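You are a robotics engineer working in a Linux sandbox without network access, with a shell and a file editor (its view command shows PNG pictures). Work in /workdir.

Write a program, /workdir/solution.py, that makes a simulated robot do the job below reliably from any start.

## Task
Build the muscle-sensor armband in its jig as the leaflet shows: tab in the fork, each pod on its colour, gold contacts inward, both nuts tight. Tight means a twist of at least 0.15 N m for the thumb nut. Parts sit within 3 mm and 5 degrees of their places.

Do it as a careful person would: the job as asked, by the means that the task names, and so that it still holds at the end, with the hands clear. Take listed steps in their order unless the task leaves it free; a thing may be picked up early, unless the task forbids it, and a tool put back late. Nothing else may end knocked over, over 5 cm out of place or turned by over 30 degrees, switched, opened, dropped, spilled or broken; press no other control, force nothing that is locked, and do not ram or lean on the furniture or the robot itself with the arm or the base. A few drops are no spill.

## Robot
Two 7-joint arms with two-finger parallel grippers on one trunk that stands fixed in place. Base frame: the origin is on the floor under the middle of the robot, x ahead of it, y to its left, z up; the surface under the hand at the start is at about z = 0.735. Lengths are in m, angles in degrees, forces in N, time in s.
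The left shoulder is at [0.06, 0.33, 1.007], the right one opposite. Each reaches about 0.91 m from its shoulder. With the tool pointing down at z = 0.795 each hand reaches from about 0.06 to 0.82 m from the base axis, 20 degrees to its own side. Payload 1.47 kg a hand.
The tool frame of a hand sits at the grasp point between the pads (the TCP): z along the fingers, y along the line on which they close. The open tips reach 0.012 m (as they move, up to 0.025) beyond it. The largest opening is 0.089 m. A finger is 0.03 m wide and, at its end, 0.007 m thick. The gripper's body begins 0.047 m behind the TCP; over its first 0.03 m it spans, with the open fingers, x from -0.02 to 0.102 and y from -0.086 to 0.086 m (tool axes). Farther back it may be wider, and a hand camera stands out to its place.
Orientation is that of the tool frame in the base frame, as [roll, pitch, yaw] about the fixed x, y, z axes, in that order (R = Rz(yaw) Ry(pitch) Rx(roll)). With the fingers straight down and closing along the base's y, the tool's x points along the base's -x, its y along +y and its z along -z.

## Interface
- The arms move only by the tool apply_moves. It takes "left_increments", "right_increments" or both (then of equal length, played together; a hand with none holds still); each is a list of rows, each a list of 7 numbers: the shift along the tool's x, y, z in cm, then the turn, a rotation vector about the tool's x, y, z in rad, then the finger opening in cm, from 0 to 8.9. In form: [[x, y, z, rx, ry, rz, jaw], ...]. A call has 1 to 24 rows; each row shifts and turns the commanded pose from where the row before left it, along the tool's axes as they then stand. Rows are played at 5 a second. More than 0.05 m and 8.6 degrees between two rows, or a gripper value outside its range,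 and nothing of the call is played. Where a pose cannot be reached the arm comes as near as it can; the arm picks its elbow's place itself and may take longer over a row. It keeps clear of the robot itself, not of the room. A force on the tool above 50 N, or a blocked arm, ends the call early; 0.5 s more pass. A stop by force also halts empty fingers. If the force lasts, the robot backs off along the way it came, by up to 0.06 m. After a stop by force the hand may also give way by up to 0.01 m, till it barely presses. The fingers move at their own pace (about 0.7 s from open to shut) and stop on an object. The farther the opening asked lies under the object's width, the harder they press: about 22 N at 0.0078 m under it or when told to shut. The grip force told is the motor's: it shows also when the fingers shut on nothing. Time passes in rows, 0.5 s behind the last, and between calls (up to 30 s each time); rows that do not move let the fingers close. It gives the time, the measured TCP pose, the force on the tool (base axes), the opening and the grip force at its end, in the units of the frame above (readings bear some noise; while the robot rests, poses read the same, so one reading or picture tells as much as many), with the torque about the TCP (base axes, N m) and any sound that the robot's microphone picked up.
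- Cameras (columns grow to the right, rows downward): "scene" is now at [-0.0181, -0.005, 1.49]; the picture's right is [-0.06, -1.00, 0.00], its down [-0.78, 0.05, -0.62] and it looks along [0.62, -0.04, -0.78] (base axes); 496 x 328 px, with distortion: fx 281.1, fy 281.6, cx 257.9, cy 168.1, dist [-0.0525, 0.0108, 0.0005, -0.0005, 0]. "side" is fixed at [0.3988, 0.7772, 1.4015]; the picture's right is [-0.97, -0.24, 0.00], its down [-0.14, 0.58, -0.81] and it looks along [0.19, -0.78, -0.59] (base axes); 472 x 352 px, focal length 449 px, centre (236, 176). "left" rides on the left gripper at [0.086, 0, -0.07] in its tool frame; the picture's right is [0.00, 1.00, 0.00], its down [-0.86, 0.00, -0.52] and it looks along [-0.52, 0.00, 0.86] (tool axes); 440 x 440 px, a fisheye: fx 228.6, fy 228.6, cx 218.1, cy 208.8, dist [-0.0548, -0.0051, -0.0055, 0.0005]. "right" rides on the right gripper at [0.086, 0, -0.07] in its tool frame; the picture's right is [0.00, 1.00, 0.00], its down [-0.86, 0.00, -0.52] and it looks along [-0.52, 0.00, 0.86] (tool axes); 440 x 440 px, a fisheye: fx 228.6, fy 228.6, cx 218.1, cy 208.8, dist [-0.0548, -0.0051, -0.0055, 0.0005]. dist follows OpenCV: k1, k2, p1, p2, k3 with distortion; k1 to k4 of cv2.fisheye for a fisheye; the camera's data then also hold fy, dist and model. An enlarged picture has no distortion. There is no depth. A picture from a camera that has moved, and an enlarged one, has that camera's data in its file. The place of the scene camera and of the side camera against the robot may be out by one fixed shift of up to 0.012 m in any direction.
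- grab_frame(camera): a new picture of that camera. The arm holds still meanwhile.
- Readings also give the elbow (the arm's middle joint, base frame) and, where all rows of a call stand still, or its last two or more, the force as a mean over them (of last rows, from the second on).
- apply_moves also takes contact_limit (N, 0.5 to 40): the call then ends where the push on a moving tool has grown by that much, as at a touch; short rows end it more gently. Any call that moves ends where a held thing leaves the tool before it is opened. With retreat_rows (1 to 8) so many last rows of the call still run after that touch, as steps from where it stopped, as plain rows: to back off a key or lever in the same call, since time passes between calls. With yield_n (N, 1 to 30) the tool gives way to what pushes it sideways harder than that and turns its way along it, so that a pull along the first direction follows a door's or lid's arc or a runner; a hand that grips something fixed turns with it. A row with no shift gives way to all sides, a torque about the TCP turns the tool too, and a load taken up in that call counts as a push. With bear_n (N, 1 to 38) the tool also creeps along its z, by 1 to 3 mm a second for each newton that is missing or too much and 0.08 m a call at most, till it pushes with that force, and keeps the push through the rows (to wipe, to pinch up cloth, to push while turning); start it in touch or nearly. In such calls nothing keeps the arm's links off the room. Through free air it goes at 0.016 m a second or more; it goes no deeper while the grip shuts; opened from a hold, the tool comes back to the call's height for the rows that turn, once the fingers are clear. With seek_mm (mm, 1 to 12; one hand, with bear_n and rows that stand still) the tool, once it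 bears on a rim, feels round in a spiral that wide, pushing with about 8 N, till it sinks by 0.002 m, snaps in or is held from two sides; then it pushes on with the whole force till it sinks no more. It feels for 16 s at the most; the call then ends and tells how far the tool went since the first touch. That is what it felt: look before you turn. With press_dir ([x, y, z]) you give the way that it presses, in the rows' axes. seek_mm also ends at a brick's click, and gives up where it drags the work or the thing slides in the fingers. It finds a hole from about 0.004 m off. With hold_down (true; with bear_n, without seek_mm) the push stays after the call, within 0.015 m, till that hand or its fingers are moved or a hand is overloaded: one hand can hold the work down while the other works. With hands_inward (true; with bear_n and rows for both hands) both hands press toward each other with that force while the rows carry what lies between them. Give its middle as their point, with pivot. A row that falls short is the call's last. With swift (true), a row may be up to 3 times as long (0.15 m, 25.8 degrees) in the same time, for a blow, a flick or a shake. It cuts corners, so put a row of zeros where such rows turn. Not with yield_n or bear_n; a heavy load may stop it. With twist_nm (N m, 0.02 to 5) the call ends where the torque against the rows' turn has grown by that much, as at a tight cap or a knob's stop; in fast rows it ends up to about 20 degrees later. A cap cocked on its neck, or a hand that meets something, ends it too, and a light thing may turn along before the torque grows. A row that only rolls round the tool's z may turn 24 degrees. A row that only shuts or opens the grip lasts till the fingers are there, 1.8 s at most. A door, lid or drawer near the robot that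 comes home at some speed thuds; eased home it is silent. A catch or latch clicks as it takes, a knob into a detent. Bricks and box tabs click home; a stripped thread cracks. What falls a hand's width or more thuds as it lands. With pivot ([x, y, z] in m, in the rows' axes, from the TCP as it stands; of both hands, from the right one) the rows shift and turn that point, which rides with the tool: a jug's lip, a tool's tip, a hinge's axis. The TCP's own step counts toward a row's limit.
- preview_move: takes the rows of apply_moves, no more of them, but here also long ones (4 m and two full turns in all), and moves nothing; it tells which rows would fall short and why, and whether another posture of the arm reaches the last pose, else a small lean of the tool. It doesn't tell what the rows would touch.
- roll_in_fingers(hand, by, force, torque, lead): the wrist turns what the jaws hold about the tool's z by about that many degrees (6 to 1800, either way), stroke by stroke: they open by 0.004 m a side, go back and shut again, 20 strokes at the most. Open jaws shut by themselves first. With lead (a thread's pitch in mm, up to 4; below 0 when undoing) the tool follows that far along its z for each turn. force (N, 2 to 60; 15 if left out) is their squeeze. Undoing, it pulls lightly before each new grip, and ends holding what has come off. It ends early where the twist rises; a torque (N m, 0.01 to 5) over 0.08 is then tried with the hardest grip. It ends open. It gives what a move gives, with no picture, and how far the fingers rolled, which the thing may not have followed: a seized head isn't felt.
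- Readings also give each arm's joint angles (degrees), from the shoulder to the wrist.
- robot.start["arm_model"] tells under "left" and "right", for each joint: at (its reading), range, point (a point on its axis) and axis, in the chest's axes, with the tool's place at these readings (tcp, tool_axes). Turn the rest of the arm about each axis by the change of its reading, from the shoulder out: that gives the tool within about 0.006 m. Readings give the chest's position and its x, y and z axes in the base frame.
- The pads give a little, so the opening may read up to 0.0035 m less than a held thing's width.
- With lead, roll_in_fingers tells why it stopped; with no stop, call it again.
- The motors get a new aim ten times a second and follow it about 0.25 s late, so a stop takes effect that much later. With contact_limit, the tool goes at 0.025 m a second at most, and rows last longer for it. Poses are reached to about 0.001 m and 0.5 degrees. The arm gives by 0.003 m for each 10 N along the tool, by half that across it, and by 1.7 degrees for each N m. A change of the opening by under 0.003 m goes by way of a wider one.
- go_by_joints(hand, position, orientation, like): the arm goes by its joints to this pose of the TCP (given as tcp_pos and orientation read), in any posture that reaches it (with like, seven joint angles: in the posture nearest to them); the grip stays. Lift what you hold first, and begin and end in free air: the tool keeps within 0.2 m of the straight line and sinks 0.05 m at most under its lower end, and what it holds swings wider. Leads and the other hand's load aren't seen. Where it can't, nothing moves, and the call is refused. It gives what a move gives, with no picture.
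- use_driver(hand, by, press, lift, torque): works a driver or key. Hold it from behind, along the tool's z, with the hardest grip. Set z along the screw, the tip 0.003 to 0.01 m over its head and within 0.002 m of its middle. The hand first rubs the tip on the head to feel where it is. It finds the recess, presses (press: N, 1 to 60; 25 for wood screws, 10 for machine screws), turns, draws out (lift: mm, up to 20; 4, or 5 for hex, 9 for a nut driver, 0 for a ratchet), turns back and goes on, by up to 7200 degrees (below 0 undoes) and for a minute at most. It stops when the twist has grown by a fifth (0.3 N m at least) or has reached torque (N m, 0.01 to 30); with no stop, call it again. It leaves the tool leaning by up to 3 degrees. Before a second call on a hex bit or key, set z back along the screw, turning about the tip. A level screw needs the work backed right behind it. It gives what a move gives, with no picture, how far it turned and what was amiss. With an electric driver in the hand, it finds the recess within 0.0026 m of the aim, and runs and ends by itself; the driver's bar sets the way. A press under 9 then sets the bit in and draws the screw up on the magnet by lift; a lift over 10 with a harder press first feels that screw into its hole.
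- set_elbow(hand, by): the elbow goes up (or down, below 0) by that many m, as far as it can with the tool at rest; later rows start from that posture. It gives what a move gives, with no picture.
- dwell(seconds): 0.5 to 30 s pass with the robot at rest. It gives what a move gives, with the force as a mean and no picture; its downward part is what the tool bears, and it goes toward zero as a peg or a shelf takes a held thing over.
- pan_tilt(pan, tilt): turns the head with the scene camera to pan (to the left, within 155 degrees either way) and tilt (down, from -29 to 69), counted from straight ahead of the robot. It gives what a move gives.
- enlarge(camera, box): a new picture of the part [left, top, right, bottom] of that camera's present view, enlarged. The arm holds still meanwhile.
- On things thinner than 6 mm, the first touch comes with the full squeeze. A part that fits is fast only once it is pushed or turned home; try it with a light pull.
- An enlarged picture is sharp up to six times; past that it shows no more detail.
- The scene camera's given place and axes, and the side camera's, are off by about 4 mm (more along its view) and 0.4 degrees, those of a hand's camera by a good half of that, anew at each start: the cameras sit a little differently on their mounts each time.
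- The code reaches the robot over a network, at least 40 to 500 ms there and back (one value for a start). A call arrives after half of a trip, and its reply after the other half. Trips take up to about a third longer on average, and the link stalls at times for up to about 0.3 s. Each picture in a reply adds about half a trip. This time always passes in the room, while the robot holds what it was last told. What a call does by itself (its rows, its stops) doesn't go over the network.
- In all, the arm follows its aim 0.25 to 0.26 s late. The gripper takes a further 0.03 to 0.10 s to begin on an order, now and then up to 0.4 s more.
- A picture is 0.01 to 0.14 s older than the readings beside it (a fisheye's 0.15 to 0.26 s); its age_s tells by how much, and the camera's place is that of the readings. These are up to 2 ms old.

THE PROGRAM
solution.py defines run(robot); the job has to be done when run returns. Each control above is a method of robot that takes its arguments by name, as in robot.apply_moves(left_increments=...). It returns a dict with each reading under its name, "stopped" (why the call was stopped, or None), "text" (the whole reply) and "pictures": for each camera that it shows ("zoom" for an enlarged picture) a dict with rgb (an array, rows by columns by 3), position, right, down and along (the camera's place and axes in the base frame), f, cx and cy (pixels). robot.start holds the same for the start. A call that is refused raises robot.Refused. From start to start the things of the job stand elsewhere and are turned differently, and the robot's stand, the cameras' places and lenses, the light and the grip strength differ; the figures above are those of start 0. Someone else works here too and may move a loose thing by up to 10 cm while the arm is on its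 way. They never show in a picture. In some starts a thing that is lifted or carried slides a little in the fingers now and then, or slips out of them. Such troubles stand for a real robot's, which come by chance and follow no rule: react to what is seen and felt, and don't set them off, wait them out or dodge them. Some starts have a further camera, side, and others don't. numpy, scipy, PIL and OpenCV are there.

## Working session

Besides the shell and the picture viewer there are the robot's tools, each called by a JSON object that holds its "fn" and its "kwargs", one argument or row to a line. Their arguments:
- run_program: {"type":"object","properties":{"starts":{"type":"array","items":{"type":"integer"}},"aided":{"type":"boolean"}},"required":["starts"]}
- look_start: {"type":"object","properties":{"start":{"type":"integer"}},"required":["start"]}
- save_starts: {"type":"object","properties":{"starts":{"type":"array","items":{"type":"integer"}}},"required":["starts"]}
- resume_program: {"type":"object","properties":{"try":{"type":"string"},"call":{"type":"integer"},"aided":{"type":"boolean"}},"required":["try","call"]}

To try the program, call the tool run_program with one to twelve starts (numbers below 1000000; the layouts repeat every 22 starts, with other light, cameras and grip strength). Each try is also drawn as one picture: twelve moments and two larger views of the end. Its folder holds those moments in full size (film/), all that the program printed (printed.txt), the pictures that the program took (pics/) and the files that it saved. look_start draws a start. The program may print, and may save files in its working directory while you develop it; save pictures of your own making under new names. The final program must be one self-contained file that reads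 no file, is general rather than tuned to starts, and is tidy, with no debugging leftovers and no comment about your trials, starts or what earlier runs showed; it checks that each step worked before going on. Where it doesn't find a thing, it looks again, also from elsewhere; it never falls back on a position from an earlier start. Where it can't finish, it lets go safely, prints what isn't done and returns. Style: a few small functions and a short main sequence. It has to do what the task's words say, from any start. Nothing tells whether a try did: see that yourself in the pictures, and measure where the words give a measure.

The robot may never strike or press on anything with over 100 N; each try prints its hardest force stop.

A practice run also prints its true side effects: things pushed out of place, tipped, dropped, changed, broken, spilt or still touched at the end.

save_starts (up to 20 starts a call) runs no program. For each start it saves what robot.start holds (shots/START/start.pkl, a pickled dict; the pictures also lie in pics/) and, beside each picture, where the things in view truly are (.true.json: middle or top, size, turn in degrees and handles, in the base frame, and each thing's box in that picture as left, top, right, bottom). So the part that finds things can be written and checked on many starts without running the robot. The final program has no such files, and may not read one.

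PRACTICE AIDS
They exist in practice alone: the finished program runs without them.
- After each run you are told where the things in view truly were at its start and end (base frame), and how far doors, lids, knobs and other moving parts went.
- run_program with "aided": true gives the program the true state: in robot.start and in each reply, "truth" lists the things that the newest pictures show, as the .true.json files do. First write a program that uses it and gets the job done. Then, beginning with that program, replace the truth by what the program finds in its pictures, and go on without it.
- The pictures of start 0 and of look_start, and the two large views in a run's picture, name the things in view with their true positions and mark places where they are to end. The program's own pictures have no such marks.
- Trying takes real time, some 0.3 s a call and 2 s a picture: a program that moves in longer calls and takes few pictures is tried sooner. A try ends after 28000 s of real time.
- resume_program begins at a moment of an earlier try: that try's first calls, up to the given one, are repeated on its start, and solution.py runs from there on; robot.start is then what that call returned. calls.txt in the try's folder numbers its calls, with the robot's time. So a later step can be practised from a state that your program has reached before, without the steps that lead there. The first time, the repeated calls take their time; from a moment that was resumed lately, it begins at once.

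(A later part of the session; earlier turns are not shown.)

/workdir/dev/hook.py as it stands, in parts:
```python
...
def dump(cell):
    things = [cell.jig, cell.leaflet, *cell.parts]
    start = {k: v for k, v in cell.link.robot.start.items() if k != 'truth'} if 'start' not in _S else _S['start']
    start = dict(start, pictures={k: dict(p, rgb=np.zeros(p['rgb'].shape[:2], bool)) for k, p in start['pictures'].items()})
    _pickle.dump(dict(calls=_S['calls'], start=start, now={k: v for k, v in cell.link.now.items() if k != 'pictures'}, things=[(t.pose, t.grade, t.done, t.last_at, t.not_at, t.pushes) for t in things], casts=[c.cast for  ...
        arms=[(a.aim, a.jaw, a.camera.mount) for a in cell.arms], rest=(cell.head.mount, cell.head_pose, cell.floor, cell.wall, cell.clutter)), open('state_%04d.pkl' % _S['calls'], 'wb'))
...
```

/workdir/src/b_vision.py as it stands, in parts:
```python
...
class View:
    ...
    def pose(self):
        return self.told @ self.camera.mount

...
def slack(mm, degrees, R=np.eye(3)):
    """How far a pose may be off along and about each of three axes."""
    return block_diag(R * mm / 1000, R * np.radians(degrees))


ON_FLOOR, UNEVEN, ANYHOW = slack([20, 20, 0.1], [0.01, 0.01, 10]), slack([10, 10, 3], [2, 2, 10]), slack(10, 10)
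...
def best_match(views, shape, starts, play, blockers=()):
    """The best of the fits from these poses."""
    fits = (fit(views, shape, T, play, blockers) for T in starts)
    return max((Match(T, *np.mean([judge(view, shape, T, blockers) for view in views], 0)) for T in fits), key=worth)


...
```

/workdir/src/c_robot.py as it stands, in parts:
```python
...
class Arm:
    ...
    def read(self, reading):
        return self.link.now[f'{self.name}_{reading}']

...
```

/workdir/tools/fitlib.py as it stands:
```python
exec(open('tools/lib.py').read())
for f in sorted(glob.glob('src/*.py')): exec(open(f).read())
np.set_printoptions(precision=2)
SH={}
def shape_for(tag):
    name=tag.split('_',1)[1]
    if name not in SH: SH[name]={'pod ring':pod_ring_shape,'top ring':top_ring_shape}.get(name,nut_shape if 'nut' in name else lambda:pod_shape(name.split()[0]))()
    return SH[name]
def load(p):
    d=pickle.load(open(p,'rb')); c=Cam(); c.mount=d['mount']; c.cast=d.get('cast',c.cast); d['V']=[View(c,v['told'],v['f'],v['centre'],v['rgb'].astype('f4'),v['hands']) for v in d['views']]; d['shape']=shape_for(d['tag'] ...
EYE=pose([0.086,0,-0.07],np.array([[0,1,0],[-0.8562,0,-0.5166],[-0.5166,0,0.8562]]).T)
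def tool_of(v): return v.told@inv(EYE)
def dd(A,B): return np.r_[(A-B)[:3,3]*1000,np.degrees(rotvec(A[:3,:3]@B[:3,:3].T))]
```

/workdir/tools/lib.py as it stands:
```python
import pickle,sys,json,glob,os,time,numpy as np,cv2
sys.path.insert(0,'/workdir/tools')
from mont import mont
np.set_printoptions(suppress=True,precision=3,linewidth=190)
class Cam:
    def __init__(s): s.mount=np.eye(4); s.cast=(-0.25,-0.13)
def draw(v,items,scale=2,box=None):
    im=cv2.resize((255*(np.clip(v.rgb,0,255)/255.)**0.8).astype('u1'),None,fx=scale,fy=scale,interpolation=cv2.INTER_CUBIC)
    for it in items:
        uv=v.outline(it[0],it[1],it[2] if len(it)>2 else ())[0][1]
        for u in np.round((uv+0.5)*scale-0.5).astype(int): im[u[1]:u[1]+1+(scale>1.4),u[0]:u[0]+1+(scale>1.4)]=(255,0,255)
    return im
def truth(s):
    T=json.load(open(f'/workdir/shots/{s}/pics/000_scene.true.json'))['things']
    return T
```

View /workdir/v/m1.jpg

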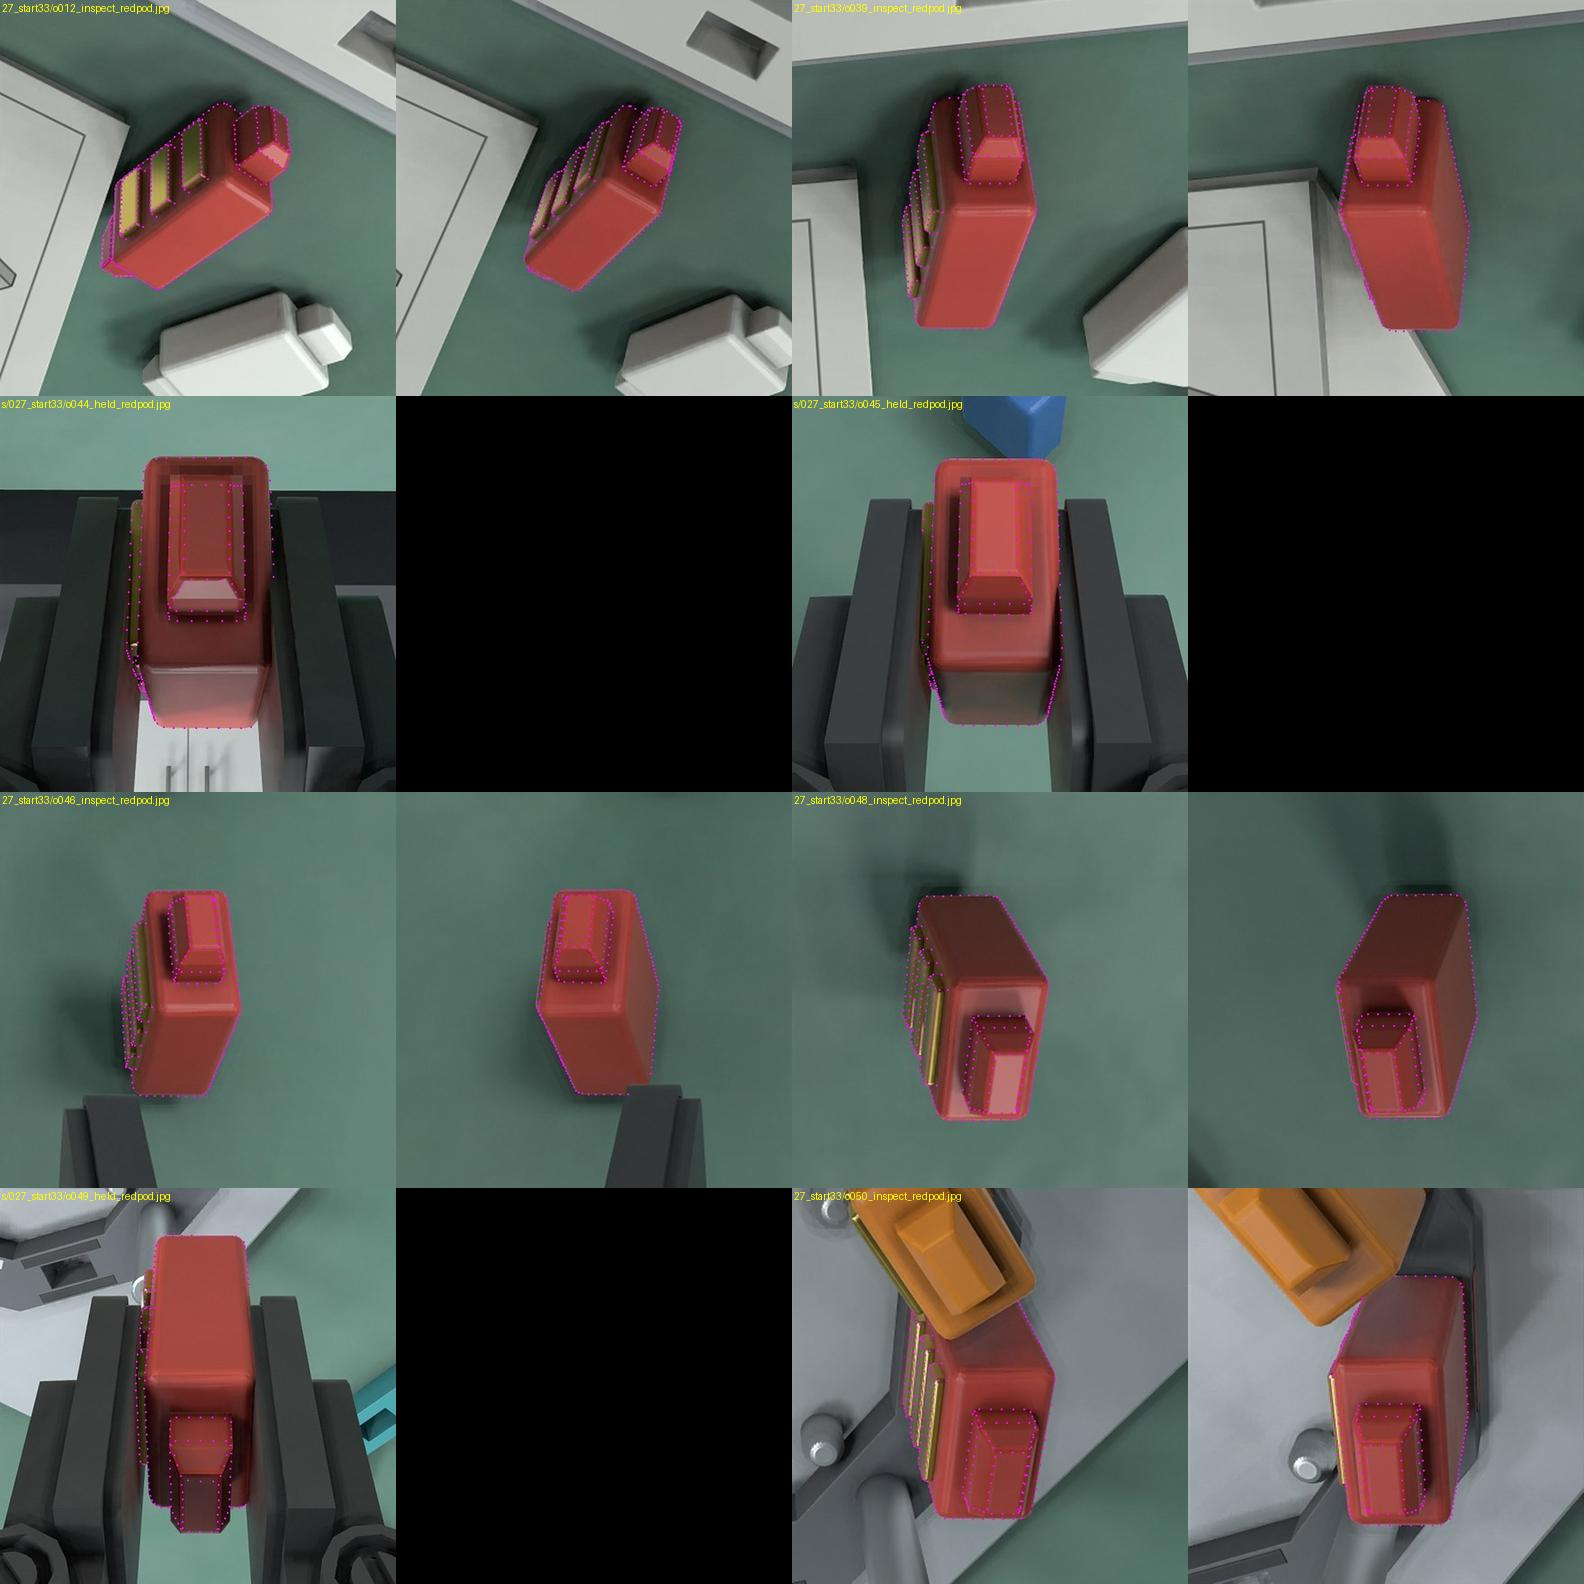

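View /workdir/runs/027_start32/o011_survey.jpg

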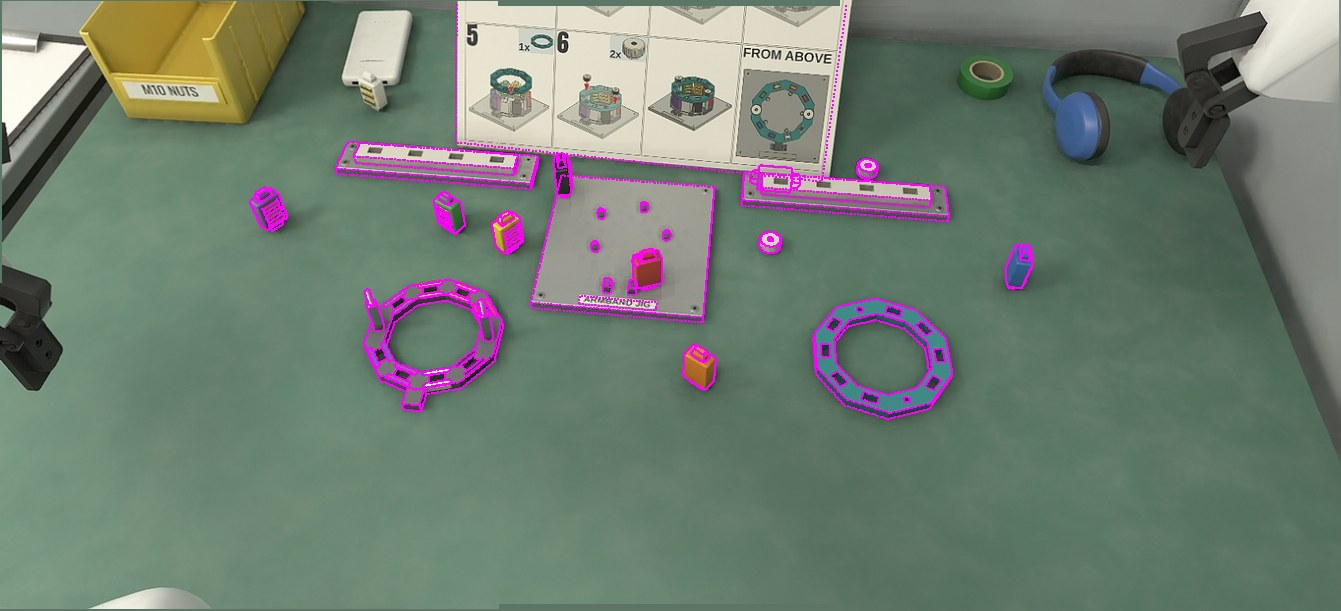

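```bash
cd /workdir; ls runs/02[5-7]*/o*_inspect_*pod.jpg | wc -l; ls runs/02[5-7]*/o*_held_*pod.jpg | wc -l; cat tools/t24.py | head -30; cat > tools/t47.py <<'E'
# margin between the kept pose and its end-for-end flip
exec(open('tools/fitlib.py').read())
fs=sorted(f.split('_inspect')[0].split('_held')[0]+'.pkl' for f in glob.glob('runs/027*/o*pod.jpg')+glob.glob('runs/025*/o*pod.jpg'))
out={}
for f in fs[int(sys.argv[1])::2]:
    d=load(f); V,s,T,B=d['V'],d['shape'],d['T'],d['blockers']
    held='held' in d['tag']
    play=slack([4, 1.5, 4], [0.5, 3, 0.5], tool_of(V[0])[:3,:3]) if held else UNEVEN
    a=best_match(V,s,[T],play,B)
    if a.grade<0.55: continue
    b=best_match(V,s,[a.pose@s.flips[0]],play,B)
    out[f]=(d['tag'],a.pose,b.pose,a.merit,b.merit,a.grade,b.grade)
pickle.dump(out,open(f'v/flip{sys.argv[1]}.pkl','wb'))
E
time (OMP_NUM_THREADS=1 python3 tools/t47.py 0 & OMP_NUM_THREADS=1 python3 tools/t47.py 1; wait); python3 - <<'E'
import pickle,numpy as np
o={**pickle.load(open('/workdir/v/flip0.pkl','rb')),**pickle.load(open('/workdir/v/flip1.pkl','rb'))}
for kind in ('inspect','held'):
  for c in 'green yellow orange red black white purple blue'.split():
    m=np.array([v[3]-v[4] for v in o.values() if kind in v[0] and c in v[0]])
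    print(kind,c,len(m),np.percentile(m,[0,5,25,50,75,100]).round(1))
for k in sorted(o):
    if '027_start33' in k and 'red' in o[k][0]: print(k,o[k][0],np.round(o[k][3:],2))
E
```

```text
636
224
exec(open('tools/fitlib.py').read())
ims=[]
for p in sys.argv[2:]:
    d=load(p); sh=d['shape']; t=time.time()
    if not d['tag'].startswith('inspect'): continue
    m=recognise(d['V'],sh,d['guesses'][:1],d['guesses'],d['blockers'])
    e=dd(m.pose,d['T']); e[:3]=1000*(carry(m.pose,sh.middle)-carry(d['T'],sh.middle))
    print(p[9:],d['tag'],'g %.2f m %.0f'%(m.grade,m.merit),'share',np.array([v.outline(sh,m.pose,d['blockers'])[2] for v in d['V']]),'tbl',d['V'][0].table[3],'tilt %.0f'%angle(m.pose[:3,2],Z),e.round(1),'%.0fs'%(time.time()-t),'<<<' if np.abs(e).max()>3 else '',flush=True)
    if sys.argv[1]=='1': ims+=[draw(v,[(sh,m.pose,d['blockers'])],1) for v in d['V']]
if ims: mont(ims,'v/a.jpg',6,0.7,False)
inspect green 57 [-0.1  6.3 10.2 15.9 19.2 31.9]
inspect yellow 71 [-0.1  8.6 14.8 20.4 22.2 35.6]
inspect orange 59 [ 4.7 11.6 16.3 19.9 23.9 31.1]
inspect red 85 [-0.8  3.7 11.2 14.8 19.9 31. ]
inspect black 78 [-14.    2.8  10.7  14.4  18.8  27.7]
inspect white 76 [ 2.5 10.4 14.1 17.4 22.4 30.2]
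inspect purple 75 [ 7.2  9.3 15.1 17.9 21.2 26.6]
inspect blue 58 [ 8.  11.2 16.8 19.9 22.8 31.9]
held green 23 [ 0.3  7.2 22.6 24.9 27.3 33.6]
held yellow 26 [-4.9  4.5 14.4 21.4 28.3 34.4]
held orange 21 [17.  20.3 23.3 28.3 30.  34.3]
held red 28 [ 2.8 13.8 22.  24.6 28.  37.9]
held black 27 [-11.8   0.2  18.3  20.4  24.8  27.9]
held white 27 [-5.6 -0.4 19.5 21.8 25.4 31.5]
held purple 23 [13.7 15.6 24.1 26.3 30.6 34.5]
held blue 22 [ 7.2 16.1 20.6 24.6 27.7 35. ]
runs/027_start33/o012.pkl inspect_red pod [129.71 117.32   0.82   0.73]
runs/027_start33/o039.pkl inspect_red pod [88.33 85.2   0.86  0.76]
runs/027_start33/o041.pkl inspect_red pod [88.14 88.94  0.85  0.78]
runs/027_start33/o043.pkl inspect_red pod [89.12 86.16  0.86  0.77]
runs/027_start33/o044.pkl held_red pod [56.11 44.45  0.81  0.77]
runs/027_start33/o045.pkl held_red pod [69.09 48.16  0.77  0.73]
runs/027_start33/o046.pkl inspect_red pod [87.04 80.37  0.81  0.85]
runs/027_start33/o048.pkl inspect_red pod [82.61 80.61  0.78  0.86]
runs/027_start33/o049.pkl held_red pod [63.23 60.4   0.74  0.84]
runs/027_start33/o050.pkl inspect_red pod [78.32 76.14  0.81  0.88]
real	1m3.493s
user	2m2.855s
sys	0m0.847s
```

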